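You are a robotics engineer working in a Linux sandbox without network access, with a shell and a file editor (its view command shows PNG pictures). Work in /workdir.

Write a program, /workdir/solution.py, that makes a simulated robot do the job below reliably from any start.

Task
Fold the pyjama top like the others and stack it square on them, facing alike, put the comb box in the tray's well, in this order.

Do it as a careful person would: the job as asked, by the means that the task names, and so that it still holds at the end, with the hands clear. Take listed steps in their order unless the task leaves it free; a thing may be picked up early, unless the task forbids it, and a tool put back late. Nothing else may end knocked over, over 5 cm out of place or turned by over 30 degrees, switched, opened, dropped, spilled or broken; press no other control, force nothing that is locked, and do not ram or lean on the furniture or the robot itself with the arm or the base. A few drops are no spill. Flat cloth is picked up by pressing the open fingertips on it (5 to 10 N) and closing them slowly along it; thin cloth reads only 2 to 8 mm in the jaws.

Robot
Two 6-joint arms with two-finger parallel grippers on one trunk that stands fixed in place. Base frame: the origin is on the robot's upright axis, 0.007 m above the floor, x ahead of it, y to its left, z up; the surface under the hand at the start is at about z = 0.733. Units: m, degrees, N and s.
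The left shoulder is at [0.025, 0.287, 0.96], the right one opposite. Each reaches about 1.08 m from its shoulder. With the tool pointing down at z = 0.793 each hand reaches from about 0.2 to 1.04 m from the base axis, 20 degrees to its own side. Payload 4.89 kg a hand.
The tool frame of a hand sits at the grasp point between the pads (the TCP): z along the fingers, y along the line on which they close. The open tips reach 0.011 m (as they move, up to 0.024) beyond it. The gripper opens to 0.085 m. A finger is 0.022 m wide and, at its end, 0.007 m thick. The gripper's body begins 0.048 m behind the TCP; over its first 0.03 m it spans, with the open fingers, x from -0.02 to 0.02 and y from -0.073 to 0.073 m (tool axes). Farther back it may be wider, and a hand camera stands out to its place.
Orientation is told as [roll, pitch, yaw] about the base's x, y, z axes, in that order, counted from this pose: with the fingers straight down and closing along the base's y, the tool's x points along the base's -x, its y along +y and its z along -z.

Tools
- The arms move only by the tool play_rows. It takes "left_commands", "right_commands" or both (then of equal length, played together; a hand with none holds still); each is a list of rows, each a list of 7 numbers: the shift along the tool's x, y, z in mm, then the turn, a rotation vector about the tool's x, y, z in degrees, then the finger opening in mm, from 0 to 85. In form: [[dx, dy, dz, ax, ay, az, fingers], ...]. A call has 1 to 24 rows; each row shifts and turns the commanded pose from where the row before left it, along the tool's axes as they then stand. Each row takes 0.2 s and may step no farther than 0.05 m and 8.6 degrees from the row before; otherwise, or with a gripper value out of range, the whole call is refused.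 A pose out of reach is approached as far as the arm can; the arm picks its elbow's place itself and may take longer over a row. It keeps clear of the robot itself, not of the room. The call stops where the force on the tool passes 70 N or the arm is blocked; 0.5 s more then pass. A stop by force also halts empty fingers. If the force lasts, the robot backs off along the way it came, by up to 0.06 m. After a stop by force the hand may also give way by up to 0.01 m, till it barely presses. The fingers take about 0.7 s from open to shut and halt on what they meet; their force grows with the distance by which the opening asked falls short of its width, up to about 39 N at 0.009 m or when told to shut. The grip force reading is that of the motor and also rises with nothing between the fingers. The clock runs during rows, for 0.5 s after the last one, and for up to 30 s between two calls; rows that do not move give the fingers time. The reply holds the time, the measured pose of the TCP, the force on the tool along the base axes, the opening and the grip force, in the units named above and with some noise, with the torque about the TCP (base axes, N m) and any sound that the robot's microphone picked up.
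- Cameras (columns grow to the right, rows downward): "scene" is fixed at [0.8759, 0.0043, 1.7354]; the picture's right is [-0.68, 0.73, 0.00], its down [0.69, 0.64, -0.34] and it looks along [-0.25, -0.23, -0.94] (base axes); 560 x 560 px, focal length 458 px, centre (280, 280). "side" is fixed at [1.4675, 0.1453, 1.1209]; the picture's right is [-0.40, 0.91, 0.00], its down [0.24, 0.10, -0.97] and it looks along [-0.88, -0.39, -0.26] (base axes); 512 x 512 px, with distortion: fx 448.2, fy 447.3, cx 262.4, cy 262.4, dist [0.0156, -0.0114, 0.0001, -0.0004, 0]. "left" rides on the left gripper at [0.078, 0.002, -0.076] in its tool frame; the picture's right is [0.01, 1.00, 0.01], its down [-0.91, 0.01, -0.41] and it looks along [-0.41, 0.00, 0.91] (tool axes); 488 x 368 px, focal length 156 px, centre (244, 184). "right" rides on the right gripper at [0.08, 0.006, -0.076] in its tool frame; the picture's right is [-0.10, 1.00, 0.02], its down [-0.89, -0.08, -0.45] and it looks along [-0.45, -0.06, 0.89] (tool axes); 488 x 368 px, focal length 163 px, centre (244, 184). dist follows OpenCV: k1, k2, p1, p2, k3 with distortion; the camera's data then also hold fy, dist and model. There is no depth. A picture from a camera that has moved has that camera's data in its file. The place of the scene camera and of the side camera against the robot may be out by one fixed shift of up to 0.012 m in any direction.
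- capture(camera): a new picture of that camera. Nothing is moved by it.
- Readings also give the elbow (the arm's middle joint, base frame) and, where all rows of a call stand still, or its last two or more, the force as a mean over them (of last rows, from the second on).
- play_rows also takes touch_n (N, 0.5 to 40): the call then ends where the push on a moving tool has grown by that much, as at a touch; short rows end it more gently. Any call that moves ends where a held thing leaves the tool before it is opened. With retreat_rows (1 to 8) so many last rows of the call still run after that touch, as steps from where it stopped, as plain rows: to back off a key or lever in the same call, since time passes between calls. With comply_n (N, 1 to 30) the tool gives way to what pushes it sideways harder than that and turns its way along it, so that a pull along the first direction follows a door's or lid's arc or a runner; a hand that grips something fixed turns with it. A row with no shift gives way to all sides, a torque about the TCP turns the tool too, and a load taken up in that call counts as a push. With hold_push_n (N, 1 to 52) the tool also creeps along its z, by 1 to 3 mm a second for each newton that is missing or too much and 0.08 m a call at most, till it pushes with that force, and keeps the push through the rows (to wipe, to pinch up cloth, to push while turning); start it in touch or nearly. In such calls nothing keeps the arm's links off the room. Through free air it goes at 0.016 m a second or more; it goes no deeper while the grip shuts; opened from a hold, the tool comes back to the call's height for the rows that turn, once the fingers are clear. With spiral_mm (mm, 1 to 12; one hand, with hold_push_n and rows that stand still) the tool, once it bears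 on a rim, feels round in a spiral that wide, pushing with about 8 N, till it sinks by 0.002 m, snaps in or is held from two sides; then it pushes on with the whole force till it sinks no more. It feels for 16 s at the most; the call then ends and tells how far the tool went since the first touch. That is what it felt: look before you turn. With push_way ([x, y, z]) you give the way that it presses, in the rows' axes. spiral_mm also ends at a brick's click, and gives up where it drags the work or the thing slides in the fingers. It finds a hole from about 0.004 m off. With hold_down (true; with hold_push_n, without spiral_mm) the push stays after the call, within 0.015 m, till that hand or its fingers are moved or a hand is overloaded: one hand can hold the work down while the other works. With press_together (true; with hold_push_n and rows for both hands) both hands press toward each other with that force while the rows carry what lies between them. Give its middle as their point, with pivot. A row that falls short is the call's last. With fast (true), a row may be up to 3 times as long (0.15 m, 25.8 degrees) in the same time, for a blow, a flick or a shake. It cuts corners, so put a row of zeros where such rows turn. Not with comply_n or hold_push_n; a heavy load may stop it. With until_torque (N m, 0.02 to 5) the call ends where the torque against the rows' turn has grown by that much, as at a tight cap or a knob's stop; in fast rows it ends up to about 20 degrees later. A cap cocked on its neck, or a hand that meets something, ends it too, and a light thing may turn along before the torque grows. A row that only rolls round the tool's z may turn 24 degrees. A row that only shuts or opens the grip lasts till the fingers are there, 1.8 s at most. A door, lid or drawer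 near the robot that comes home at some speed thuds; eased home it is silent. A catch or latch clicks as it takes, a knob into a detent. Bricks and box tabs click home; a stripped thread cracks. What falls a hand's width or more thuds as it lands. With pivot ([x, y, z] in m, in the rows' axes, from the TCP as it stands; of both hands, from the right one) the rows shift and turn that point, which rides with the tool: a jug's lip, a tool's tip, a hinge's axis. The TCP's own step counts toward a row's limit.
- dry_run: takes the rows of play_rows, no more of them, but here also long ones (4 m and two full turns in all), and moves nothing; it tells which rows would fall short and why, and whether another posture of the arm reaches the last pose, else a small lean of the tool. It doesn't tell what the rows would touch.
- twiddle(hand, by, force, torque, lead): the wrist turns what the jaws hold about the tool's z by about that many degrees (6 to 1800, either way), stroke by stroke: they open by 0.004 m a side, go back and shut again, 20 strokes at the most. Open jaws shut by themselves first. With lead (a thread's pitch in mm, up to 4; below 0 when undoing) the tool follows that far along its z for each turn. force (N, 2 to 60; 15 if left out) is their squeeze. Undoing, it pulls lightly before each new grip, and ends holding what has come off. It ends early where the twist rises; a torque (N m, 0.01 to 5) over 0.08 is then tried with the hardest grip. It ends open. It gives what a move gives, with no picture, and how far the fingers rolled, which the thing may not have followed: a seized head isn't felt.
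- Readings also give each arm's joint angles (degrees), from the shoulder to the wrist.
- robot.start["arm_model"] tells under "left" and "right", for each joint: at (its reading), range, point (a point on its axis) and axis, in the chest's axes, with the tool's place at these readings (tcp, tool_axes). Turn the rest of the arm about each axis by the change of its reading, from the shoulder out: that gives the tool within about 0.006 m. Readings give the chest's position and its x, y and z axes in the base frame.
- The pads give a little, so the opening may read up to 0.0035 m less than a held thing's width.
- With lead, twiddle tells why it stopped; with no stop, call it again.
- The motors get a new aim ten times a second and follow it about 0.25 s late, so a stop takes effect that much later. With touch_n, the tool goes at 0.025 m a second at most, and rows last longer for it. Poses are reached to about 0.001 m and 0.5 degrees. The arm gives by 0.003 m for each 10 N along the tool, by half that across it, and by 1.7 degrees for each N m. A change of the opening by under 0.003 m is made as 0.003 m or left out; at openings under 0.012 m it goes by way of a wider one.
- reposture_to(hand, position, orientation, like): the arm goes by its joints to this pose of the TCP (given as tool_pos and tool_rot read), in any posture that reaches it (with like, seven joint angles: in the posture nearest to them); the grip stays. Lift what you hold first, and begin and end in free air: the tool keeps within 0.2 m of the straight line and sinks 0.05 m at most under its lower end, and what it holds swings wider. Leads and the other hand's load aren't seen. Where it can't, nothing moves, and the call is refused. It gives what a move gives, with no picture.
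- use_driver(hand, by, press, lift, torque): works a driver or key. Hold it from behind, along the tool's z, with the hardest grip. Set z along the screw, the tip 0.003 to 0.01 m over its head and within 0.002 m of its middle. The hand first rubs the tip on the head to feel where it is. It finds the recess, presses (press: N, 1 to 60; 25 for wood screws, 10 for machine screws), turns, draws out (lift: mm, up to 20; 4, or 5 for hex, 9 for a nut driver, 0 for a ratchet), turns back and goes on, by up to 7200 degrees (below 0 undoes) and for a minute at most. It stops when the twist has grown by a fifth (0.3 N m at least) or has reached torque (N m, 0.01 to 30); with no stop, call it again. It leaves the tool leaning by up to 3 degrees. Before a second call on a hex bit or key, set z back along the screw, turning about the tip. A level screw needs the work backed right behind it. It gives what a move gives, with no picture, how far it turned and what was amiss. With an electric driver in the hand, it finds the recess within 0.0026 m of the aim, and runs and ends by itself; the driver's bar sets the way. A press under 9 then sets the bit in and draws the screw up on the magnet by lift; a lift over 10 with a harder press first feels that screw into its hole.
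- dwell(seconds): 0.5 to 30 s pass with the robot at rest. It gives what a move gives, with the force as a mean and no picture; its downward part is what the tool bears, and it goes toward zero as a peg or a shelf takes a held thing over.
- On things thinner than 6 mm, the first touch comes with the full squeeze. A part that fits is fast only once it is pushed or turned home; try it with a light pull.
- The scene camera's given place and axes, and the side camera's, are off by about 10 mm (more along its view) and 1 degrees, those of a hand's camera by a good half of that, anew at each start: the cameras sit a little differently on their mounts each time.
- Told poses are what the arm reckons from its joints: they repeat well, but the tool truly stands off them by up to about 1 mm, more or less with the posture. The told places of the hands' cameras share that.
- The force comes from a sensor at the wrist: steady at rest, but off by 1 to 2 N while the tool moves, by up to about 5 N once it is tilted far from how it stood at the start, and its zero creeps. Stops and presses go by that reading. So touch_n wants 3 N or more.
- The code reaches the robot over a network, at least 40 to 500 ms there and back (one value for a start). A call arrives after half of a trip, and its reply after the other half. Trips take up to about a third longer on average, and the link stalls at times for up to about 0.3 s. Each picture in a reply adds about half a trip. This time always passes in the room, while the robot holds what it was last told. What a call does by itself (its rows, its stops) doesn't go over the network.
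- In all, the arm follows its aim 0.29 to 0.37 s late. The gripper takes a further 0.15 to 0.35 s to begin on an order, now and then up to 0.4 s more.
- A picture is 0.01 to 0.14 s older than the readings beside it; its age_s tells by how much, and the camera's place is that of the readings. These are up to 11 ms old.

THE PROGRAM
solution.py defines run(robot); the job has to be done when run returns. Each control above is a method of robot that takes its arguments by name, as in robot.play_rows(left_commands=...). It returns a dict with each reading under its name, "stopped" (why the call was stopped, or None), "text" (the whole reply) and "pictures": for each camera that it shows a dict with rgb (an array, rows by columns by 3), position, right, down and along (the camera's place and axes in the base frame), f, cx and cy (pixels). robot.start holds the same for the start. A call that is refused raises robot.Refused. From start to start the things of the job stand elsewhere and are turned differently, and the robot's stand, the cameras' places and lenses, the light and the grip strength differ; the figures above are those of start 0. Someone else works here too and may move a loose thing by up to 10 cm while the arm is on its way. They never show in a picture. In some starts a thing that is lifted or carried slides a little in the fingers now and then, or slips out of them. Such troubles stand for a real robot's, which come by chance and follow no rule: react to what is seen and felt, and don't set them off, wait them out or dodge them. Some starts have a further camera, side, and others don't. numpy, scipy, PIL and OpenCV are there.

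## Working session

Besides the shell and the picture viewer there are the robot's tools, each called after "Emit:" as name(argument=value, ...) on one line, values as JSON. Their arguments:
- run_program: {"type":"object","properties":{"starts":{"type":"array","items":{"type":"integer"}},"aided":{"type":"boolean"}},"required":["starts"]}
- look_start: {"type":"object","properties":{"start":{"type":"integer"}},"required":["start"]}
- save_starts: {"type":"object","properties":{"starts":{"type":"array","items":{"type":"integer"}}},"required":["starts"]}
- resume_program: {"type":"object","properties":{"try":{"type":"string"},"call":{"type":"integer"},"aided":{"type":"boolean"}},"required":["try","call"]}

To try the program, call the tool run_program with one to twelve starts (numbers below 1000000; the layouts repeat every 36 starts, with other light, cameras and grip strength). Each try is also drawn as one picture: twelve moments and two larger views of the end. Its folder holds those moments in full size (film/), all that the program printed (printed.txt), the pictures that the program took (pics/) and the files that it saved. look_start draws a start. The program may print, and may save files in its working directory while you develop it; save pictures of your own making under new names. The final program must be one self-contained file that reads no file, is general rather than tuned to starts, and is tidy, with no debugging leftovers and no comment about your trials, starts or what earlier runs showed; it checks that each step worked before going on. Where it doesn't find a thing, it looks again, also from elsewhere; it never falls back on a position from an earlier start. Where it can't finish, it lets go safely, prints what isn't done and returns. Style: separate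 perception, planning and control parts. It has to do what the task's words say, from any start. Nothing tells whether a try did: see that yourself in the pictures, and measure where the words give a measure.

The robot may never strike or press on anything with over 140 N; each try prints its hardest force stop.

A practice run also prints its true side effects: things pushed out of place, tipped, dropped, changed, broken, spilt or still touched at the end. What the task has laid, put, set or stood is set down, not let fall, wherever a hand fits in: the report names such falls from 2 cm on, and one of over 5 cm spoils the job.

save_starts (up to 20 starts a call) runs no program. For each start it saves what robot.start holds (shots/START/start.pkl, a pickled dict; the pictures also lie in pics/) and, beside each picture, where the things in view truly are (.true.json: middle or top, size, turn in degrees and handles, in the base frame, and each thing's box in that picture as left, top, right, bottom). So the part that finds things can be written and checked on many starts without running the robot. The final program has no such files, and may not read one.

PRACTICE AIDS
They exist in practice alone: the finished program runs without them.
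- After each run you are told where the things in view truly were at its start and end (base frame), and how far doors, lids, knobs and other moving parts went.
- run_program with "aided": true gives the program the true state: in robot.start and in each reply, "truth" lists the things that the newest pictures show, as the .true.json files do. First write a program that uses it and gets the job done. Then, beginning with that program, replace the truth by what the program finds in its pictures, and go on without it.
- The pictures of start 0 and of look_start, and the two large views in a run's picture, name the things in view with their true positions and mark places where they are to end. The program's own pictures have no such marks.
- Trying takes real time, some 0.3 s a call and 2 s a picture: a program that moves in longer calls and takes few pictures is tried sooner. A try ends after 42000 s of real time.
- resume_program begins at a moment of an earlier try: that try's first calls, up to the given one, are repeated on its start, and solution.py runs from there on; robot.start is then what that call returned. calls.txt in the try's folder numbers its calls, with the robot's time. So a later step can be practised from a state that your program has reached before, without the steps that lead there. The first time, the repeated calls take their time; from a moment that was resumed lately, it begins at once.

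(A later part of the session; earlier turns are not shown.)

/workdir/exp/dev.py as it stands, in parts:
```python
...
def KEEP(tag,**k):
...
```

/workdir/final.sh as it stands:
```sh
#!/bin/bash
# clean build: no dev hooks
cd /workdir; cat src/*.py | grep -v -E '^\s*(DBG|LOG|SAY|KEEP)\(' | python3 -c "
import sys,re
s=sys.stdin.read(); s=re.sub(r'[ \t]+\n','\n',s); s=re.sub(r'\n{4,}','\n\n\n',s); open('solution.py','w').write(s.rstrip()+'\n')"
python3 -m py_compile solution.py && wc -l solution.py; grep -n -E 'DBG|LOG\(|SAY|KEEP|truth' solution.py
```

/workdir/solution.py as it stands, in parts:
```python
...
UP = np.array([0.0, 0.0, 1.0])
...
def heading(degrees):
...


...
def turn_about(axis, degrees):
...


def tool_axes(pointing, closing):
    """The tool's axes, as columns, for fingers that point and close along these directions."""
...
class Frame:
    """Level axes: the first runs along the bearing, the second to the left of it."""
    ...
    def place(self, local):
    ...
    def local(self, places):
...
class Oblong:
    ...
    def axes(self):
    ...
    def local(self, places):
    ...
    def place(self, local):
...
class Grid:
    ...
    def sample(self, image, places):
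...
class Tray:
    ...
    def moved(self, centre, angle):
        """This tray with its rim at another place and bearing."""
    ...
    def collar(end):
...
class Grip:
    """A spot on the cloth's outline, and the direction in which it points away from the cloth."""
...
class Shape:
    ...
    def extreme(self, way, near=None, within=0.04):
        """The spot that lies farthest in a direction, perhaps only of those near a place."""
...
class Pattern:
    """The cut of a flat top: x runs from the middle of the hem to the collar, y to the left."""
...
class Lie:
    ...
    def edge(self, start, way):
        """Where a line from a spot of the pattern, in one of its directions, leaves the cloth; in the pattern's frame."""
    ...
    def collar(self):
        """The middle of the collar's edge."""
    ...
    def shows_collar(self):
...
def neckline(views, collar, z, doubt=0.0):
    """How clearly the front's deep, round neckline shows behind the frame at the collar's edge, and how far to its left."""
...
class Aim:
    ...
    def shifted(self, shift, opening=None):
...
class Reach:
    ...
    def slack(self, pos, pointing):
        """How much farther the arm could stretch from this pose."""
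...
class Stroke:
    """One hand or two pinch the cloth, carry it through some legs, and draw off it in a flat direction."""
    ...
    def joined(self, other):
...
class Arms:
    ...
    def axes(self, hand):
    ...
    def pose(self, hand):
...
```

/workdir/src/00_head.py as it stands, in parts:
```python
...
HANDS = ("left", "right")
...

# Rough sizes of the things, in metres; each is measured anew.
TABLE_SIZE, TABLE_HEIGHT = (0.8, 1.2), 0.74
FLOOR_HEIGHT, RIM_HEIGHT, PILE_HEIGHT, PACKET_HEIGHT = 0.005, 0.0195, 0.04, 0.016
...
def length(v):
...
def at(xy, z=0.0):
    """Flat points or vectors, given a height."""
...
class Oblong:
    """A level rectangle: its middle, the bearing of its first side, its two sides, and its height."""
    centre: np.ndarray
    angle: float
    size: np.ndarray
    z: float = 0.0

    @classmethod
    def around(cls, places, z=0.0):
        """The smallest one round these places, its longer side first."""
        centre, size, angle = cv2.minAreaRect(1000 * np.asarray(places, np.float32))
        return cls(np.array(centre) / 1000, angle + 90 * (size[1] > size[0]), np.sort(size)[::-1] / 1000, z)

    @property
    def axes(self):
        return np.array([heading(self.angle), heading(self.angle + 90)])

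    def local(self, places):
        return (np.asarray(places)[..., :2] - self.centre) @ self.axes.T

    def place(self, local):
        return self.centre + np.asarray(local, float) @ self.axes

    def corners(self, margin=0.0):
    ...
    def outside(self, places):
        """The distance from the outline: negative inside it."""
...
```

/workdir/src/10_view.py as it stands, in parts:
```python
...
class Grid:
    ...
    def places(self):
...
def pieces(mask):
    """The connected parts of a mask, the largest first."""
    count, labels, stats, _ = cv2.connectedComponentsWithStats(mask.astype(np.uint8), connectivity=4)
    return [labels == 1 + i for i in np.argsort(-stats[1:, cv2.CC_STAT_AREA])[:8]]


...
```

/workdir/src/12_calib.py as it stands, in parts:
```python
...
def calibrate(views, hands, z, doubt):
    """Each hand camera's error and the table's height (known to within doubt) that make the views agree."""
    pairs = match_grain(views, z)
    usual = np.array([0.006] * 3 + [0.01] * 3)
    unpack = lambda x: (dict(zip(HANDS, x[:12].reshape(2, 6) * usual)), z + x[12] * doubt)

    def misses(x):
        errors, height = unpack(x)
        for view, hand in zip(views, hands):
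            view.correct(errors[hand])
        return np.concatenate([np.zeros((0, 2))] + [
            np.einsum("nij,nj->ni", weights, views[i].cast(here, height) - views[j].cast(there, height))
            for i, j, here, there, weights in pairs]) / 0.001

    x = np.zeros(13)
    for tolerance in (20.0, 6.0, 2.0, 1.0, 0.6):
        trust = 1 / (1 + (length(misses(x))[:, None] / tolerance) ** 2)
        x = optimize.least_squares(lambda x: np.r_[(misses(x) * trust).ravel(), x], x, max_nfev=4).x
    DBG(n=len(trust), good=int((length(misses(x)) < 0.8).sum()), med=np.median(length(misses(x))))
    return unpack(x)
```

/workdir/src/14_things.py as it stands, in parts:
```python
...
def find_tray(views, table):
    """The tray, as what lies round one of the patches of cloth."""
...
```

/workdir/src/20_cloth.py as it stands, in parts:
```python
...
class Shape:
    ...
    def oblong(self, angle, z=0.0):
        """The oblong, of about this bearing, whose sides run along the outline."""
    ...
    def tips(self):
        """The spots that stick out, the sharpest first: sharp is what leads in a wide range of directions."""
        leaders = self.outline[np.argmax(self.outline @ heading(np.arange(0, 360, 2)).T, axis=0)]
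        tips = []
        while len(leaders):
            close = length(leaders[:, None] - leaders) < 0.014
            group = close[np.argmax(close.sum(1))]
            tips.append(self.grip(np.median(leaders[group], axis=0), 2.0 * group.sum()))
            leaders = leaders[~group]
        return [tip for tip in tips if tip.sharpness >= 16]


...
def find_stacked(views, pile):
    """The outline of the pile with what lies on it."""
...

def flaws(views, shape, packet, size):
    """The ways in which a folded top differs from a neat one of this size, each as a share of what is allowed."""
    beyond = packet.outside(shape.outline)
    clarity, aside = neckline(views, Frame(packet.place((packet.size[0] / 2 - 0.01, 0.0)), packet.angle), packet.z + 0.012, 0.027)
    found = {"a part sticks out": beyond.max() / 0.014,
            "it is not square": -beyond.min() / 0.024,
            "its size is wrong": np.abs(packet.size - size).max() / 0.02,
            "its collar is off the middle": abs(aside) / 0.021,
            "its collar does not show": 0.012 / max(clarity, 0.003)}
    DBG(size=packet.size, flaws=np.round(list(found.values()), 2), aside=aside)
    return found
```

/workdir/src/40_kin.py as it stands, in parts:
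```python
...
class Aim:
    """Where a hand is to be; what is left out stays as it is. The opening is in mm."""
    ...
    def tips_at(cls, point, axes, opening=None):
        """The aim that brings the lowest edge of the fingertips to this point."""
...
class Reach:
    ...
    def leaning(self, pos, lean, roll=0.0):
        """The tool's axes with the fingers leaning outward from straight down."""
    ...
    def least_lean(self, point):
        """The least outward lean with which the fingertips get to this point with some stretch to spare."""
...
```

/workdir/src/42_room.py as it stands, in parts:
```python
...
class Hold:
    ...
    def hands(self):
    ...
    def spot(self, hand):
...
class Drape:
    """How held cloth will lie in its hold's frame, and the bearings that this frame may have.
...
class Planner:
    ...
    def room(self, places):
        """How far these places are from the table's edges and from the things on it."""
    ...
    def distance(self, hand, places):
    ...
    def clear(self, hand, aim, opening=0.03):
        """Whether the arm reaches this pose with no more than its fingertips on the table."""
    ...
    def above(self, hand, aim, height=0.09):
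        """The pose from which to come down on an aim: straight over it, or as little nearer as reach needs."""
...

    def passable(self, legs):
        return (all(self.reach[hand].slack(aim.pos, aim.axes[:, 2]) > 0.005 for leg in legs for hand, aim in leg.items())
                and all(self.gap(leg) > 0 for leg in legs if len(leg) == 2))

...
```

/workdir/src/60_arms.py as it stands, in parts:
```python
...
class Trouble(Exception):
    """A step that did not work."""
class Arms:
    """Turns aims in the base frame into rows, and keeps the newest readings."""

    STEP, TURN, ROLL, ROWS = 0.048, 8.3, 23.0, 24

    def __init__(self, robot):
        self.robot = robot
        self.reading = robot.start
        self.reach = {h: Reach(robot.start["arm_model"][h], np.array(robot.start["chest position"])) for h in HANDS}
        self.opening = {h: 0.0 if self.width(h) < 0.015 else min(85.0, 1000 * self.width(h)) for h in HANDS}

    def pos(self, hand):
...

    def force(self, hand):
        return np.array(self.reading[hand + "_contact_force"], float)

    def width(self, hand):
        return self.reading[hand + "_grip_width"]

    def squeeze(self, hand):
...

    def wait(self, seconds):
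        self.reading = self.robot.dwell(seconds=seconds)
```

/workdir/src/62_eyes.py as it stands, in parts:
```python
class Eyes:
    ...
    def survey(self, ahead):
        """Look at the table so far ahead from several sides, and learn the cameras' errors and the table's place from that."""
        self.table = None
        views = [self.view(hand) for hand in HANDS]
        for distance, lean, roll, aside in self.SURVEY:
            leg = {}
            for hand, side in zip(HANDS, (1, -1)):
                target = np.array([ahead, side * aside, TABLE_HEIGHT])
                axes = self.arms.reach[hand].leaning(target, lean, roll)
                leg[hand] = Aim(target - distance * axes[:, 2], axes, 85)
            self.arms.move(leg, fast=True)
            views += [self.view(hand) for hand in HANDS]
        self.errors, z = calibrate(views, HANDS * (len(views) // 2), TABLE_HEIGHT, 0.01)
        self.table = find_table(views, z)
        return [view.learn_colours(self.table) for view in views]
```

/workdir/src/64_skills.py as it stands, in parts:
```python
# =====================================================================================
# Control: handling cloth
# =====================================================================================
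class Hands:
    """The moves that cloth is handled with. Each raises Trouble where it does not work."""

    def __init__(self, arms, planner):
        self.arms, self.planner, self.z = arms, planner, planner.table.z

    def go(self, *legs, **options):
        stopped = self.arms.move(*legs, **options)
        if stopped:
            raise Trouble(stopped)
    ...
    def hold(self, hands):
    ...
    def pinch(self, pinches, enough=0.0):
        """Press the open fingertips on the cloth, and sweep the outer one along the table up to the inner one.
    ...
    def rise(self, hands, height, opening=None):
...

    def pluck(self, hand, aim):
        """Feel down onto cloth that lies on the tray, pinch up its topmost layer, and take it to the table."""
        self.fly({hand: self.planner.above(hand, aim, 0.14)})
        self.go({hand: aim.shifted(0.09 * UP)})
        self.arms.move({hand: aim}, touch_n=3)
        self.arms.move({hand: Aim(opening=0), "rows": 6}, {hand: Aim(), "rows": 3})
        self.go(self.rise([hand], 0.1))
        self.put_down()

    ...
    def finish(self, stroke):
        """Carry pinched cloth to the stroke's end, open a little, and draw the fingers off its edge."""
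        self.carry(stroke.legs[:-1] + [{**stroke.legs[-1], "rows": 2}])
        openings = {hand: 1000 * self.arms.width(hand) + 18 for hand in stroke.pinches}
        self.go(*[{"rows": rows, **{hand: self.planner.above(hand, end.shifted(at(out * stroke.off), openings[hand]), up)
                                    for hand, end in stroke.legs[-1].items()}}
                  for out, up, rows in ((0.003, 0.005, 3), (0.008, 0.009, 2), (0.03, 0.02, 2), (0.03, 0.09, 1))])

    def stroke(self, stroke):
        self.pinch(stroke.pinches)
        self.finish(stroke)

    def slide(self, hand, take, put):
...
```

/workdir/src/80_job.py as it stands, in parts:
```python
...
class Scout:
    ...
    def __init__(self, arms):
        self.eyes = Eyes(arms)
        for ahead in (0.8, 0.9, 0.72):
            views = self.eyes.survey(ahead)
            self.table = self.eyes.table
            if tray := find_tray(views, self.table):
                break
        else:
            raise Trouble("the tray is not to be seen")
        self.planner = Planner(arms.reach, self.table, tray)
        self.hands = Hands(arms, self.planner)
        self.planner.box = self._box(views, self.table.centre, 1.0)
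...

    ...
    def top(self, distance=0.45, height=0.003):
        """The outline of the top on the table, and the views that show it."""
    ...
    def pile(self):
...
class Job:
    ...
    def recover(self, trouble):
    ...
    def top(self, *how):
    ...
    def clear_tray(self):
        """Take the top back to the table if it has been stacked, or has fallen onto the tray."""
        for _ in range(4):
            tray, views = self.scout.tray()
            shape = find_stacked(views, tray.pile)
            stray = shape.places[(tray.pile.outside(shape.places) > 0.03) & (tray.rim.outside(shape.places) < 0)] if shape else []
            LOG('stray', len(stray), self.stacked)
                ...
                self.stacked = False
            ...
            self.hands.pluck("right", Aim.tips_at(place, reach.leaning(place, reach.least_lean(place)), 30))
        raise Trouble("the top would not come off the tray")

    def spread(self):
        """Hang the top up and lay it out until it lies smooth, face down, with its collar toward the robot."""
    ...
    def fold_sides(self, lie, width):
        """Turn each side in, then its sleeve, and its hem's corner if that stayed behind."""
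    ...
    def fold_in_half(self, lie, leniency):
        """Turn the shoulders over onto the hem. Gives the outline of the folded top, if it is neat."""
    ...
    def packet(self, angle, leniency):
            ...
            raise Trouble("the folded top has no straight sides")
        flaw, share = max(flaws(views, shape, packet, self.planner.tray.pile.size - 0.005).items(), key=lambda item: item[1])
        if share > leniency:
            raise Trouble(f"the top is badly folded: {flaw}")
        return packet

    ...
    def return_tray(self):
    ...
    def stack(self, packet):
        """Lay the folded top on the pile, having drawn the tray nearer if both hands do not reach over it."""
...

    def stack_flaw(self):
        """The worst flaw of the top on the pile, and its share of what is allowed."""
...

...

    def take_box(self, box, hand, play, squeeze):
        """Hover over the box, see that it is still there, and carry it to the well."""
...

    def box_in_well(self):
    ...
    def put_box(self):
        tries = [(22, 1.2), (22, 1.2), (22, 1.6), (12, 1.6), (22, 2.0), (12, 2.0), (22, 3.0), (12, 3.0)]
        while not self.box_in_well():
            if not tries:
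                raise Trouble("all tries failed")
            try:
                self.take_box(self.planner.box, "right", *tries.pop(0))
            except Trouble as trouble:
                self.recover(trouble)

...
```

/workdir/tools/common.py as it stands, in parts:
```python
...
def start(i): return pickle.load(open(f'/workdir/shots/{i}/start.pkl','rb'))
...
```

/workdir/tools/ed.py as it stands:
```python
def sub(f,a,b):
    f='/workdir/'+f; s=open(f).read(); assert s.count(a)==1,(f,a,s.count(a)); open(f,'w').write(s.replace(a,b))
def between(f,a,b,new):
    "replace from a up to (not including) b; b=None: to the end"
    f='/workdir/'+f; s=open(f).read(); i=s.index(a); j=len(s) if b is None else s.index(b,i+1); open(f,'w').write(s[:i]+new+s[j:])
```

```bash
cd /workdir/tools && python3 - <<'E'
from ed import *
f='src/00_head.py'
between(f,'    @classmethod\n    def around(','    @property\n    def axes','')
sub(f,'# Rough sizes of the things, in metres; each is measured anew.',"# Rough sizes in metres. The table's height and all outlines are measured anew; the other heights add to the table's.")
f='src/10_view.py'
sub(f,'count, labels, stats, _ =','_, labels, stats, _ =')
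f='src/60_arms.py'
sub(f,'STEP, TURN, ROLL, ROWS = 0.048, 8.3, 23.0, 24','STEP, TURN, ROWS = 0.048, 8.3, 24')
between(f,'    def force(','    def width(','')
between(f,'\n    def wait(',None,'')
f='src/12_calib.py'
sub(f,'''    """Each hand camera's error and the table's height (known to within doubt) that make the views agree."""''',
 '''    """Each hand camera's error and the table's height (known to within doubt) that make the views agree, if any do."""''')
sub(f,'    return unpack(x)\n','    return unpack(x) if np.sum(length(misses(x)) < 0.8) > 20 else None\n')
f='src/62_eyes.py'
sub(f,'''        self.errors, z = calibrate(views, HANDS * (len(views) // 2), TABLE_HEIGHT, 0.01)
''','''        if not (found := calibrate(views, HANDS * (len(views) // 2), TABLE_HEIGHT, 0.01)):
            return []
        self.errors, z = found
''')
f='src/20_cloth.py'
sub(f,'return [tip for tip in tips if tip.sharpness >= 16]','return tips[:1] + [tip for tip in tips[1:] if tip.sharpness >= 16]')
sub(f,'''def flaws(views''','''def stray_cloth(views, tray):
    """A spot in the midst of any cloth that lies on the tray beside the pile."""
    if shape := find_stacked(views, tray.pile):
        stray = shape.places[(tray.pile.outside(shape.places) > 0.03) & (tray.rim.outside(shape.places) < 0)]
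        if len(stray) > 200:
            return stray[np.argmin(length(stray - stray.mean(0)))]
    return None


def flaws(views''')
f='src/64_skills.py'
sub(f,'''    def pluck(self, hand, aim):
        """Feel down onto cloth that lies on the tray, pinch up its topmost layer, and take it to the table."""
''','''    def pluck(self, hand, place):
        """Feel down onto cloth that lies on the tray, pinch up its topmost layer, and take it to the table."""
        reach, point = self.arms.reach[hand], at(place, self.z)
        aim = Aim.tips_at(point, reach.leaning(point, reach.least_lean(point)), 30)
''')
sub(f,'# Control: handling cloth','# Control: handling the cloth, the tray and the box')
sub(f,'The moves that cloth is handled with.','The moves that the things are handled with.')
f='src/80_job.py'
sub(f,'            if tray := find_tray(views, self.table):','            if views and (tray := find_tray(views, self.table)):')
sub(f,'''        else:
            raise Trouble("the tray is not to be seen")
        self.planner =''','''        else:
            raise Trouble("the table with the tray is not to be seen")
        self.planner =''')
between(f,'            shape = find_stacked(views, tray.pile)\n            stray','        raise Trouble("the top would not come off','''            stray = stray_cloth(views, tray)
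            LOG('stray', stray, self.stacked)
            if (stray is None and not self.stacked) or self.scout.top()[0]:
                self.stacked = False
                return
            self.hands.pluck("right", tray.pile.centre if stray is None else stray)
''')
between(f,'    def stack_flaw(','    def take_box(','''    def check_stack(self, leniency):
        tray, views = self.scout.tray()
        KEEP('pile', views=views, pile=tray.pile)
        shape = find_stacked(views, tray.pile)
        packet = shape and shape.oblong(tray.pile.angle, tray.pile.z + PACKET_HEIGHT)
        if not packet:
            raise Trouble("the stacked top has no straight sides")
        found = flaws(views, shape, packet, tray.pile.size + 0.003)
        found["it lies askew"] = np.abs(tray.pile.outside(packet.corners())).max() / 0.025
        flaw = max(found, key=found.get)
        if found[flaw] > leniency:
            raise Trouble(f"the top lies badly on the pile: {flaw}")
        if found[flaw] > 1:
            print(f"The top is on the pile, but not quite neatly: {flaw}.")

    def fold_and_stack(self):
        """Spread, fold and stack the top, and begin anew whenever that does not come out neat."""
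        width = self.scout.pile().size[1] - 0.014
        for leniency in (0.9, 0.9, 1.0, 1.0, 1.1, 1.2, 1.6):
            try:
                self.clear_tray()
                self.return_tray()
                self.stack(self.fold_in_half(self.fold_sides(self.spread(), width), leniency))
                self.check_stack(leniency + 0.1)
                return
            except Trouble as trouble:
                self.recover(trouble)
        self.return_tray()
        raise Trouble("the top would not fold and stack neatly")

''')
sub(f,'''        flaw, share = max(flaws(views, shape, packet, self.planner.tray.pile.size - 0.005).items(), key=lambda item: item[1])
        if share > leniency:
''','''        found = flaws(views, shape, packet, self.planner.tray.pile.size - 0.005)
        flaw = max(found, key=found.get)
        if found[flaw] > leniency:
''')
sub(f,'''        tries = [(22, 1.2), (22, 1.2), (22, 1.6), (12, 1.6), (22, 2.0), (12, 2.0), (22, 3.0), (12, 3.0)]
        while not self.box_in_well():
            if not tries:
                raise Trouble("all tries failed")
            try:
                self.take_box(self.planner.box, "right", *tries.pop(0))
''','''        """Take the box to the well until it is seen there: at first with wide fingers and the lightest squeeze."""
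        grips = [(22, 1.2), (22, 1.2), (22, 1.6), (12, 1.6), (22, 2.0), (12, 2.0), (22, 3.0), (12, 3.0)]
        while not self.box_in_well():
            if not grips:
                raise Trouble("the comb box would not go into the well")
            try:
                self.take_box(self.planner.box, "right", *grips.pop(0))
''')
E
cd /workdir; awk 'length>120 && !/^ *(DBG|LOG|KEEP)\(/ {print FILENAME":"FNR": "$0}' src/*.py
```

```text
src/14_things.py:60:     lines = (1 - np.minimum(abs(rim.outside(places) + 0.0025), abs(tray.well.outside(places) - 0.0025)) / 0.0012).clip(0)
src/20_cloth.py:43:             sides = [local[(self.normals @ heading(angle + 90 * i) > 0.6) & (np.abs(local[:, 1 - i % 2]) < 0.06)] for i in range(4)]
src/20_cloth.py:137:         return Grip(self.frame.place(edge), heading(self.frame.angle + 15 * np.sign(spot[1]))) if abs(edge[0] - spot[0]) < 0.035 else None
src/20_cloth.py:145:         """Where a line from a spot of the pattern, in one of its directions, leaves the cloth; in the pattern's frame."""
src/20_cloth.py:151:         horns = [self.shape.extreme(heading(self.frame.angle + 15 * side), self.frame.place(Pattern.NECK * (1, side)), 0.025)
src/20_cloth.py:153:         waist = self.frame.place(np.mean([self.edge((x, 0.0), (0, side)) for x in (0.06, 0.1) for side in (1, -1)], axis=0))
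src/20_cloth.py:163:         return np.array([[self.edge((x, 0.0), (0, side))[1] * side for x in np.arange(0.02, 0.32, 0.01)] for side in (1, -1)])
src/20_cloth.py:170:     """How clearly the front's deep, round neckline shows behind the frame at the collar's edge, and how far to its left."""
src/20_cloth.py:174:     arcs = np.array(list(product(shifts(doubt), shifts(0.024 + doubt / 2), np.arange(0.038, 0.066, 0.003), (0.044, 0.05, 0.056))))
src/20_cloth.py:175:     marks = -grid.sample(shade, collar.place(arcs[:, None, :2] + arcs[:, None, 2:] * heading(np.linspace(115, 245, 27))))
src/20_cloth.py:181:     """How far to the left of a frame a strip of this width lies, going by the side edge that each hand's camera sees."""
src/20_cloth.py:213:     clarity, aside = neckline(views, Frame(packet.place((packet.size[0] / 2 - 0.01, 0.0)), packet.angle), packet.z + 0.012, 0.027)
src/40_kin.py:92:         jaw = ((half, 0.013, 0.011), (half + 0.002, -0.008, 0.012), (half + 0.016, -0.035, 0.018), (0.046, -0.063, 0.022))
src/40_kin.py:103:                  (elbow, wrist, 0.048, 7), (elbow + 1.1 * aside, elbow, 0.065, 3), (self.base + aside, elbow + aside, 0.06, 6))
src/40_kin.py:104:         arm = np.vstack([np.linspace([*a, radius], [*b, radius], count, endpoint=False) for a, b, radius, count in links])
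src/42_room.py:130:             if roll < reach.ROLL_LIMIT and reach.slack(aim.pos + shift, aim.axes[:, 2]) > 0.005 and self.clear(hand, aim, opening / 1000):
src/42_room.py:135:         stances = sorted(product(range(-skew, skew + 1, 15), range(-45, 46, 5)), key=lambda s: abs(s[0]) + 0.8 * abs(s[1]))
src/42_room.py:148:         return (all(self.reach[hand].slack(aim.pos, aim.axes[:, 2]) > 0.005 for leg in legs for hand, aim in leg.items())
src/42_room.py:176:         worth = np.min([np.minimum(self.room(tips[hand]), 1.08 - self.distance(hand, tips[hand])) for hand in tips], axis=0)
src/42_room.py:207:             holds = [replace(hold, frame=Frame(frame.place((np.sign(drape.depth) * ahead, 0.0)), frame.angle), height=height)
src/42_room.py:214:         """The tray, slid as little as brings a spot of it within this reach of the left arm, or as near as there is room."""
src/42_room.py:219:             rooms = [-self.table.outside(moved) - 0.01, packet.outside(moved) - 0.06, (self.box or packet).outside(moved) - 0.02]
src/42_room.py:221:             cost = length(moved[:, :-1] - outline).max(1) + 5 * (self.distance("left", moved[:, -1]) - reach).clip(0) + 30 * cramped
src/42_room.py:230:                                 turn_about(at(heading(rim.angle)), lean) @ tool_axes(-UP, side * at(heading(rim.angle))))
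src/42_room.py:233:             if roll < reach.ROLL_LIMIT and all(reach.slack(aim.pos + 0.03 * UP, aim.axes[:, 2]) > 0.012 for aim in aims):
src/42_room.py:238:         """The aims at which a hand takes the box by its long sides, and at which it then has it standing in the well."""
src/42_room.py:248:             if max(rolls) < reach.ROLL_LIMIT and all(reach.slack(aim.pos + 0.03 * UP, aim.axes[:, 2]) > 0.012 for aim in aims):
src/42_room.py:257:         if self.tray.rim.outside(beside.tips) > 0 and self.tray.pile.outside(way).min() > 0.045 and self.passable([{hand: beside}]):
src/44_spread.py:9:     """One go at spreading the top: pinch it, let it hang with the hands twisted thus, lay it out as one of the drapes."""
src/44_spread.py:18:         guess = Drape([(0, width / 2), (depth / 2, 0.19), (depth, 0.13), (depth, -0.13), (depth / 2, -0.19), (0, -width / 2)],
src/44_spread.py:24:     """Chooses where to take the top next. Laid down by its shoulders it lies smooth; other holds bring those to light."""
src/44_spread.py:44:         """The hanging from two grips, with the fingers' pads turned into the plane of the cloth; None if out of reach."""
src/44_spread.py:111:                 holds.append((*(("last", 0.0) if face_up == (side > 0) else ("shoulders", 1.3)), (shoulder, shoulder * (1, -1))))
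src/46_fold.py:20:         return Stroke(self.pinches | other.pinches, [a | b for a, b in zip(self.legs, other.legs)], self.off, self.cost + other.cost)
src/46_fold.py:68:         poses = [(at(edge.place((x, 0.0)), self.z + z), turn_about(at(heading(edge.angle + 90)), slant * np.clip(2 * part - 0.8, 0, 1))
src/46_fold.py:80:         drag = next((drag for drag in np.arange(0, 0.16, 0.01) if max(map(self.planner.distance, HANDS, ends - drag * way)) < 0.95), 0.16)
src/46_fold.py:88:         """The rest of a half fold, swung round the fold so that it ends this much farther to the left, if the arms allow."""
src/46_fold.py:90:         swung = lambda aim: (at(Frame(pivot, turn).place(aim.tips[:2] - pivot), aim.tips[2]), turn_about(UP, turn) @ aim.axes)
src/46_fold.py:100:         strokes = sorted((left.joined(right) for left, right in product(*options) if left and right), key=lambda stroke: stroke.cost)
src/46_fold.py:113:         """One hand's strokes along a path of the folded edge: each step a frame, a distance ahead of it, a height and a tilt."""
src/46_fold.py:118:                 poses = [(at(frame.place((ahead, side * self.ASIDE)), z), turn_about(at(heading(frame.angle + 90)), -tilt)
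src/46_fold.py:119:                           @ turn_about(UP, frame.angle - start.angle) @ pinch.aim.axes) for frame, ahead, z, tilt in path]
src/62_eyes.py:23:         """Look at the table so far ahead from several sides, and learn the cameras' errors and the table's place from that."""
src/64_skills.py:34:         """Bring these empty hands to their aims and any other out of the way, one after the other if they would meet."""
src/64_skills.py:71:         return {hand: self.planner.above(hand, replace(self.arms.pose(hand), opening=opening), height) for hand in hands}
src/64_skills.py:75:         self.go(*[{**self.rise(hands, height, 26), "rows": rows} for height, rows in ((0.006, 3), (0.012, 2), (0.1, 2))])
src/64_skills.py:81:         if hands and ((hold := self.hold(hands)).height > height + 0.003 or self.planner.tray.rim.outside(hold.frame.origin) < 0):
src/64_skills.py:109:         """Lift the top clear, shake it out, and lower it while drawing it back, so that it comes to lie stretched out."""
src/64_skills.py:118:         self.go(*[{hand: pose.shifted(-drop * UP) for hand, pose in poses.items()} for drop in (0.09, 0) * 2], fast=True)
src/64_skills.py:137:         self.go(*[{"rows": rows, **{hand: self.planner.above(hand, end.shifted(at(out * stroke.off), openings[hand]), up)
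src/64_skills.py:160:         """Come down round the box, and close a little further each time until the fingers just have it: it dents easily."""
src/80_job.py:131:             if spreader.tried[-1:] == ["last"] and not spreader.failed and lie.score > 0.85 and lie.shows_collar() and not face_up:
```

```bash
cd /workdir && rm -rf src_old && cp -r src src_old && python3 - <<'E'
R={
('14_things',60):'''    off_line = np.minimum(abs(rim.outside(places) + 0.0025), abs(tray.well.outside(places) - 0.0025))
    lines = (1 - off_line / 0.0012).clip(0)''',
('20_cloth',43):'''            sides = [local[(self.normals @ heading(angle + 90 * i) > 0.6) & (np.abs(local[:, 1 - i % 2]) < 0.06)]
                     for i in range(4)]''',
('20_cloth',137):'''        outward = heading(self.frame.angle + 15 * np.sign(spot[1]))
        return Grip(self.frame.place(edge), outward) if abs(edge[0] - spot[0]) < 0.035 else None''',
('20_cloth',145):'''        """Where a line from a spot of the pattern leaves the cloth, all in the pattern's frame."""''',
('20_cloth',151):'''        horns = [self.shape.extreme(heading(self.frame.angle + 15 * side),
                                    self.frame.place(Pattern.NECK * (1, side)), 0.025)''',
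('20_cloth',153):'''        seams = [self.edge((x, 0.0), (0, side)) for x in (0.06, 0.1) for side in (1, -1)]
        waist = self.frame.place(np.mean(seams, axis=0))''',
('20_cloth',163):'''        stations = np.arange(0.02, 0.32, 0.01)
        return np.array([[self.edge((x, 0.0), (0, side))[1] * side for x in stations] for side in (1, -1)])''',
('20_cloth',170):'''    """How clearly the front's round neckline shows behind a frame at the collar's edge, and how far to its left."""''',
('20_cloth',174):'''    depths, half_widths = np.arange(0.038, 0.066, 0.003), (0.044, 0.05, 0.056)
    arcs = np.array(list(product(shifts(doubt), shifts(0.024 + doubt / 2), depths, half_widths)))''',
('20_cloth',175):'''    spots = arcs[:, None, :2] + arcs[:, None, 2:] * heading(np.linspace(115, 245, 27))
    marks = -grid.sample(shade, collar.place(spots))''',
('20_cloth',181):'''    """How far to the left of a frame a strip of this width lies, by the side edge that each hand's camera sees."""''',
('20_cloth',213):'''    collar = Frame(packet.place((packet.size[0] / 2 - 0.01, 0.0)), packet.angle)
    clarity, aside = neckline(views, collar, packet.z + 0.012, 0.027)''',
('40_kin',92):'''        jaw = ((half, 0.013, 0.011), (half + 0.002, -0.008, 0.012), (half + 0.016, -0.035, 0.018),
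               (0.046, -0.063, 0.022))''',
('40_kin',103):'''                 (elbow, wrist, 0.048, 7), (elbow + 1.1 * aside, elbow, 0.065, 3),
                 (self.base + aside, elbow + aside, 0.06, 6))''',
('40_kin',104):'''        arm = np.vstack([np.linspace([*a, radius], [*b, radius], count, endpoint=False)
                         for a, b, radius, count in links])''',
('42_room',130):'''            if (roll < reach.ROLL_LIMIT and reach.slack(aim.pos + shift, aim.axes[:, 2]) > 0.005
                    and self.clear(hand, aim, opening / 1000)):''',
('42_room',135):'''        stances = sorted(product(range(-skew, skew + 1, 15), range(-45, 46, 5)),
                         key=lambda stance: abs(stance[0]) + 0.8 * abs(stance[1]))''',
('42_room',148):'''        return (all(self.reach[hand].slack(aim.pos, aim.axes[:, 2]) > 0.005
                    for leg in legs for hand, aim in leg.items())''',
('42_room',176):'''        worth = np.min([(self.room(tips[hand]), 1.08 - self.distance(hand, tips[hand])) for hand in tips], axis=(0, 1))''',
('42_room',207):'''            way = np.sign(drape.depth)
            holds = [replace(hold, frame=Frame(frame.place((way * ahead, 0.0)), frame.angle), height=height)''',
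('42_room',214):'''        """The tray, slid as little as brings a spot of it within this reach of the left arm, or as room allows."""''',
('42_room',219):'''            rooms = [-self.table.outside(moved) - 0.01, packet.outside(moved) - 0.06,
                     (self.box or packet).outside(moved) - 0.02]''',
('42_room',221):'''            too_far = (self.distance("left", moved[:, -1]) - reach).clip(0)
            cost = length(moved[:, :-1] - outline).max(1) + 5 * too_far + 30 * cramped''',
('42_room',230):'''                                turn_about(at(rim.axes[0]), lean) @ tool_axes(-UP, side * at(rim.axes[0])))''',
('42_room',233):'''            if roll < reach.ROLL_LIMIT and all(self.roomy(hand, aim) for aim in aims):''',
('42_room',238):'''        """The aims at which a hand takes the box by its long sides, and then has it standing in the well."""''',
('42_room',248):'''            if max(rolls) < reach.ROLL_LIMIT and all(self.roomy(hand, aim) for aim in aims):''',
('42_room',257):'''        if (self.tray.rim.outside(beside.tips) > 0 and self.tray.pile.outside(way).min() > 0.045
                and self.passable([{hand: beside}])):''',
('44_spread',9):'''    """One go at spreading the top: pinch it, let it hang with the hands twisted thus, lay it as one of the drapes."""''',
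('44_spread',18):'''        half = [(0, width / 2), (depth / 2, 0.19), (depth, 0.13)]
        guess = Drape(half + [(x, -y) for x, y in half[::-1]],''',
('44_spread',24):'''    """Chooses where to take the top next. Laid by its shoulders it lies smooth; other holds bring those to light."""''',
('44_spread',44):'''        """The hanging from two grips, with the pads turned into the plane of the cloth; None if out of reach."""''',
('44_spread',111):'''                name, goes = ("last", 0.0) if face_up == (side > 0) else ("shoulders", 1.3)
                holds.append((name, goes, (shoulder, shoulder * (1, -1))))''',
('46_fold',20):'''        legs = [a | b for a, b in zip(self.legs, other.legs)]
        return Stroke(self.pinches | other.pinches, legs, self.off, self.cost + other.cost)''',
('46_fold',68):'''        poses = [(at(edge.place((x, 0.0)), self.z + z),
                  turn_about(at(heading(edge.angle + 90)), slant * np.clip(2 * part - 0.8, 0, 1))''',
('46_fold',80):'''        drag = next((drag for drag in np.arange(0, 0.16, 0.01)
                     if max(map(self.planner.distance, HANDS, ends - drag * way)) < 0.95), 0.16)''',
('46_fold',88):'''        """The rest of a half fold, swung round the fold to end this much farther to the left, if the arms allow."""''',
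('46_fold',90):'''        swung = lambda aim: (at(Frame(pivot, turn).place(aim.tips[:2] - pivot), aim.tips[2]),
                             turn_about(UP, turn) @ aim.axes)''',
('46_fold',100):'''        strokes = sorted((left.joined(right) for left, right in product(*options) if left and right),
                         key=lambda stroke: stroke.cost)''',
('46_fold',113):'''        """One hand's strokes along a path of the folded edge: frames, distances ahead of them, heights and tilts."""''',
('46_fold',118):'''                poses = [(at(frame.place((ahead, side * self.ASIDE)), z),
                          turn_about(at(heading(frame.angle + 90)), -tilt)''',
('46_fold',119):'''                          @ turn_about(UP, frame.angle - start.angle) @ pinch.aim.axes)
                         for frame, ahead, z, tilt in path]''',
('62_eyes',23):'''        """Look at the table so far ahead from several sides, to learn the cameras' errors and the table's place."""''',
('64_skills',34):'''        """Bring these empty hands to their aims and any other out of the way, in turn if they would meet."""''',
('64_skills',71):'''        return {hand: self.planner.above(hand, replace(self.arms.pose(hand), opening=opening), height)
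                for hand in hands}''',
('64_skills',75):'''        steps = ((0.006, 3), (0.012, 2), (0.1, 2))
        self.go(*[{**self.rise(hands, height, 26), "rows": rows} for height, rows in steps])''',
('64_skills',81):'''        hold = self.hold(hands) if hands else None
        if hold and (hold.height > height + 0.003 or self.planner.tray.rim.outside(hold.frame.origin) < 0):''',
('64_skills',109):'''        """Lift the top clear, shake it out, and lower it while drawing it back, so that it lies stretched out."""''',
('64_skills',118):'''        shake = [{hand: pose.shifted(-drop * UP) for hand, pose in poses.items()} for drop in (0.09, 0) * 2]
        self.go(*shake, fast=True)''',
('64_skills',137):'''        drawn = lambda hand, end, out, up: self.planner.above(hand, end.shifted(at(out * off), openings[hand]), up)
        self.go(*[{"rows": rows, **{hand: drawn(hand, end, out, up)''',
('64_skills',160):'''        """Come down round the box, and close a little further each time until the fingers just have it: it dents."""''',
('80_job',131):'''            smooth = spreader.tried[-1:] == ["last"] and not spreader.failed and lie.score > 0.85
            if smooth and lie.shows_collar() and not face_up:''',
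}
for (f,n),new in sorted(R.items(),reverse=True):
    p=f'src/{f}.py'; L=open(p).read().split('\n'); assert len(L[n-1])>120,(f,n); L[n-1]=new; open(p,'w').write('\n'.join(L))
import sys; sys.path.insert(0,'tools')
from ed import *
sub('src/42_room.py','''    def passable(self, legs):''','''    def roomy(self, hand, aim):
        """Whether the hand can come straight down on this aim."""
        return self.reach[hand].slack(aim.pos + 0.03 * UP, aim.axes[:, 2]) > 0.012

    def passable(self, legs):''')
between('src/64_skills.py','        openings = {hand: 1000 * self.arms.width(hand) + 18','    def stroke(','''        openings = {hand: 1000 * self.arms.width(hand) + 18 for hand in stroke.pinches}
        legs = []
        for out, up, rows in ((0.003, 0.005, 3), (0.008, 0.009, 2), (0.03, 0.02, 2), (0.03, 0.09, 1)):
            leg = {hand: self.planner.above(hand, end.shifted(at(out * stroke.off), openings[hand]), up)
                   for hand, end in stroke.legs[-1].items()}
            legs.append({**leg, "rows": rows})
        self.go(*legs)

''')
E
./final.sh; awk 'length>120' solution.py; diff <(cat src_old/*.py) <(cat src/*.py) | grep -c '^>'; cat tools/f6.py | head -40; grep -n "^ *#" solution.py | grep -v "====" 
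```

```text
2013 solution.py
94
from lay36 import *
lib.DBG=lib.LOG=lambda *a,**k:None; lib.PEEK=lambda h:None
def one(i):
    tab,tray,box=layout(i); R=Fake(); arms=Arms(R); P=Planner(arms.reach,tab,tray,box); H=Hands(arms,P); F=Folder(P); t=time.time(); D={}
    lib.DBG=lambda *a,**k:D.update(k)
    hold=Hold(Frame(np.zeros(2),0),.23,tab.z,0,{'left':-90,'right':90}); d=Spreader._drapes('last',(Pattern.SHOULDER,Pattern.SHOULDER*(1,-1)),True)
    L=P.lay(hold,d)
    fr=L.holds[-1].frame; f=Frame(fr.place((.32,0)),fr.angle+180); o='%s %d '%(fr.origin.round(2),fr.angle)
    h=F.half_fold(f.place([(.372,-.056),(.372,.056)]),f.place([(0,-.056),(0,.056)])); pk=Oblong(f.place((.09+D['drag'],0)),fr.angle,np.array([.19,.165]))
    H.stroke(h)
    g=F.tray_for(pk); a=P.tray_aims('right',g)
    if g is not tray: H.slide('right',*a)
    P.tray=g; s=F.stack(pk,g.pile); H.stroke(s); P.tray=tray
    a=P.box_aims('right',box); r=P.box_route('right',*a); H.fly({'right':P.above('right',a[0],.11)}); H.go({'right':a[0]},*r,{'right':a[1]})
    return f"{i} run {D['run']:.2f} {(g.rim.centre-tray.rim.centre).round(2)} {g.rim.angle-tray.rim.angle:.0f} box {len(r)} {a[0].axes[2,2]:.2f} {time.time()-t:.1f} {R.bad[:1] or ''}"
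from multiprocessing import Pool
print(*Pool().map(one,eval(sys.argv[1])),sep='\n')
15:# Rough sizes in metres. The table's height and all outlines are measured anew; the other heights add to the table's.
22:# Geometry
117:# Perception: pictures and maps
256:# Perception: the table, and the hand cameras' errors from its grain
349:# Perception: tray, pile and comb box
498:# Perception: the pyjama top
724:# Planning: what the arms can reach
832:# Planning: grips, and places to lay the cloth
1118:# Planning: from a heap to a flat top, face down
1248:# Planning: folds, and the way onto the pile
1385:# Control: arms and cameras
1522:# Control: handling the cloth, the tray and the box
1719:# The job
```

```bash
cd /workdir/tools && python3 f6.py 'range(36)' | awk '{printf "%s | ", $0} END{print ""}' | cut -c1-2500; cd ..; ./final.sh; cp solution.py final_v1.py
```

```text
0 run 0.18 [-0.04  0.01] 0 box 3 -1.00 1.8  | 1 run 0.19 [-0.06  0.02] 0 box 3 -1.00 1.3  | 2 run 0.18 [-0.09  0.08] 5 box 3 -1.00 1.9  | 3 run 0.18 [-0.09  0.06] 5 box 3 -1.00 1.9  | 4 run 0.17 [0. 0.] 0 box 3 -1.00 1.7  | 5 run 0.18 [-0.07  0.05] 0 box 3 -1.00 2.2  | 6 run 0.19 [0. 0.] 0 box 3 -1.00 1.1  | 7 run 0.17 [0. 0.] 0 box 3 -1.00 1.5  | 8 run 0.19 [0. 0.] 0 box 3 -1.00 1.1  | 9 run 0.18 [-0.08  0.06] 0 box 3 -1.00 1.8  | 10 run 0.18 [0. 0.] 0 box 3 -1.00 1.9  | 11 run 0.19 [-0.12  0.11] 0 box 3 -1.00 1.6  | 12 run 0.19 [0. 0.] 0 box 3 -1.00 1.2  | 13 run 0.18 [-0.03  0.02] 0 box 3 -0.98 2.0  | 14 run 0.16 [0. 0.] 0 box 3 -1.00 2.2  | 15 run 0.18 [-0.06  0.06] 0 box 3 -1.00 1.9  | 16 run 0.19 [-0.06  0.08] 0 box 3 -1.00 1.9  | 17 run 0.19 [-0.06  0.03] 0 box 3 -0.94 1.6  | 18 run 0.19 [0. 0.] 0 box 3 -1.00 1.5  | 19 run 0.18 [-0.04  0.03] 5 box 3 -1.00 2.0  | 20 run 0.19 [0. 0.] 0 box 3 -1.00 1.4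  | 21 run 0.19 [0. 0.] 0 box 3 -1.00 1.4  | 22 run 0.18 [-0.1   0.05] 0 box 3 -1.00 1.9  | 23 run 0.18 [0. 0.] 0 box 3 -1.00 1.9  | 24 run 0.18 [-0.05  0.06] 0 box 3 -1.00 2.2  | 25 run 0.18 [-0.02  0.02] 0 box 3 -1.00 1.9  | 26 run 0.19 [0. 0.] 0 box 3 -1.00 1.3  | 27 run 0.18 [-0.06  0.06] 0 box 3 -1.00 1.7  | 28 run 0.19 [0. 0.] 0 box 3 -1.00 1.3  | 29 run 0.19 [0. 0.] 0 box 3 -1.00 1.6  | 30 run 0.17 [0. 0.] 0 box 3 -1.00 1.8  | 31 run 0.19 [0. 0.] 0 box 3 -0.98 1.2  | 32 run 0.19 [0. 0.] 0 box 3 -1.00 1.0  | 33 run 0.19 [0. 0.] 0 box 3 -1.00 1.4  | 34 run 0.19 [0. 0.] 0 box 3 -0.98 1.1  | 35 run 0.19 [0. 0.] 0 box 3 -1.00 1.4  | 
2013 solution.py
```

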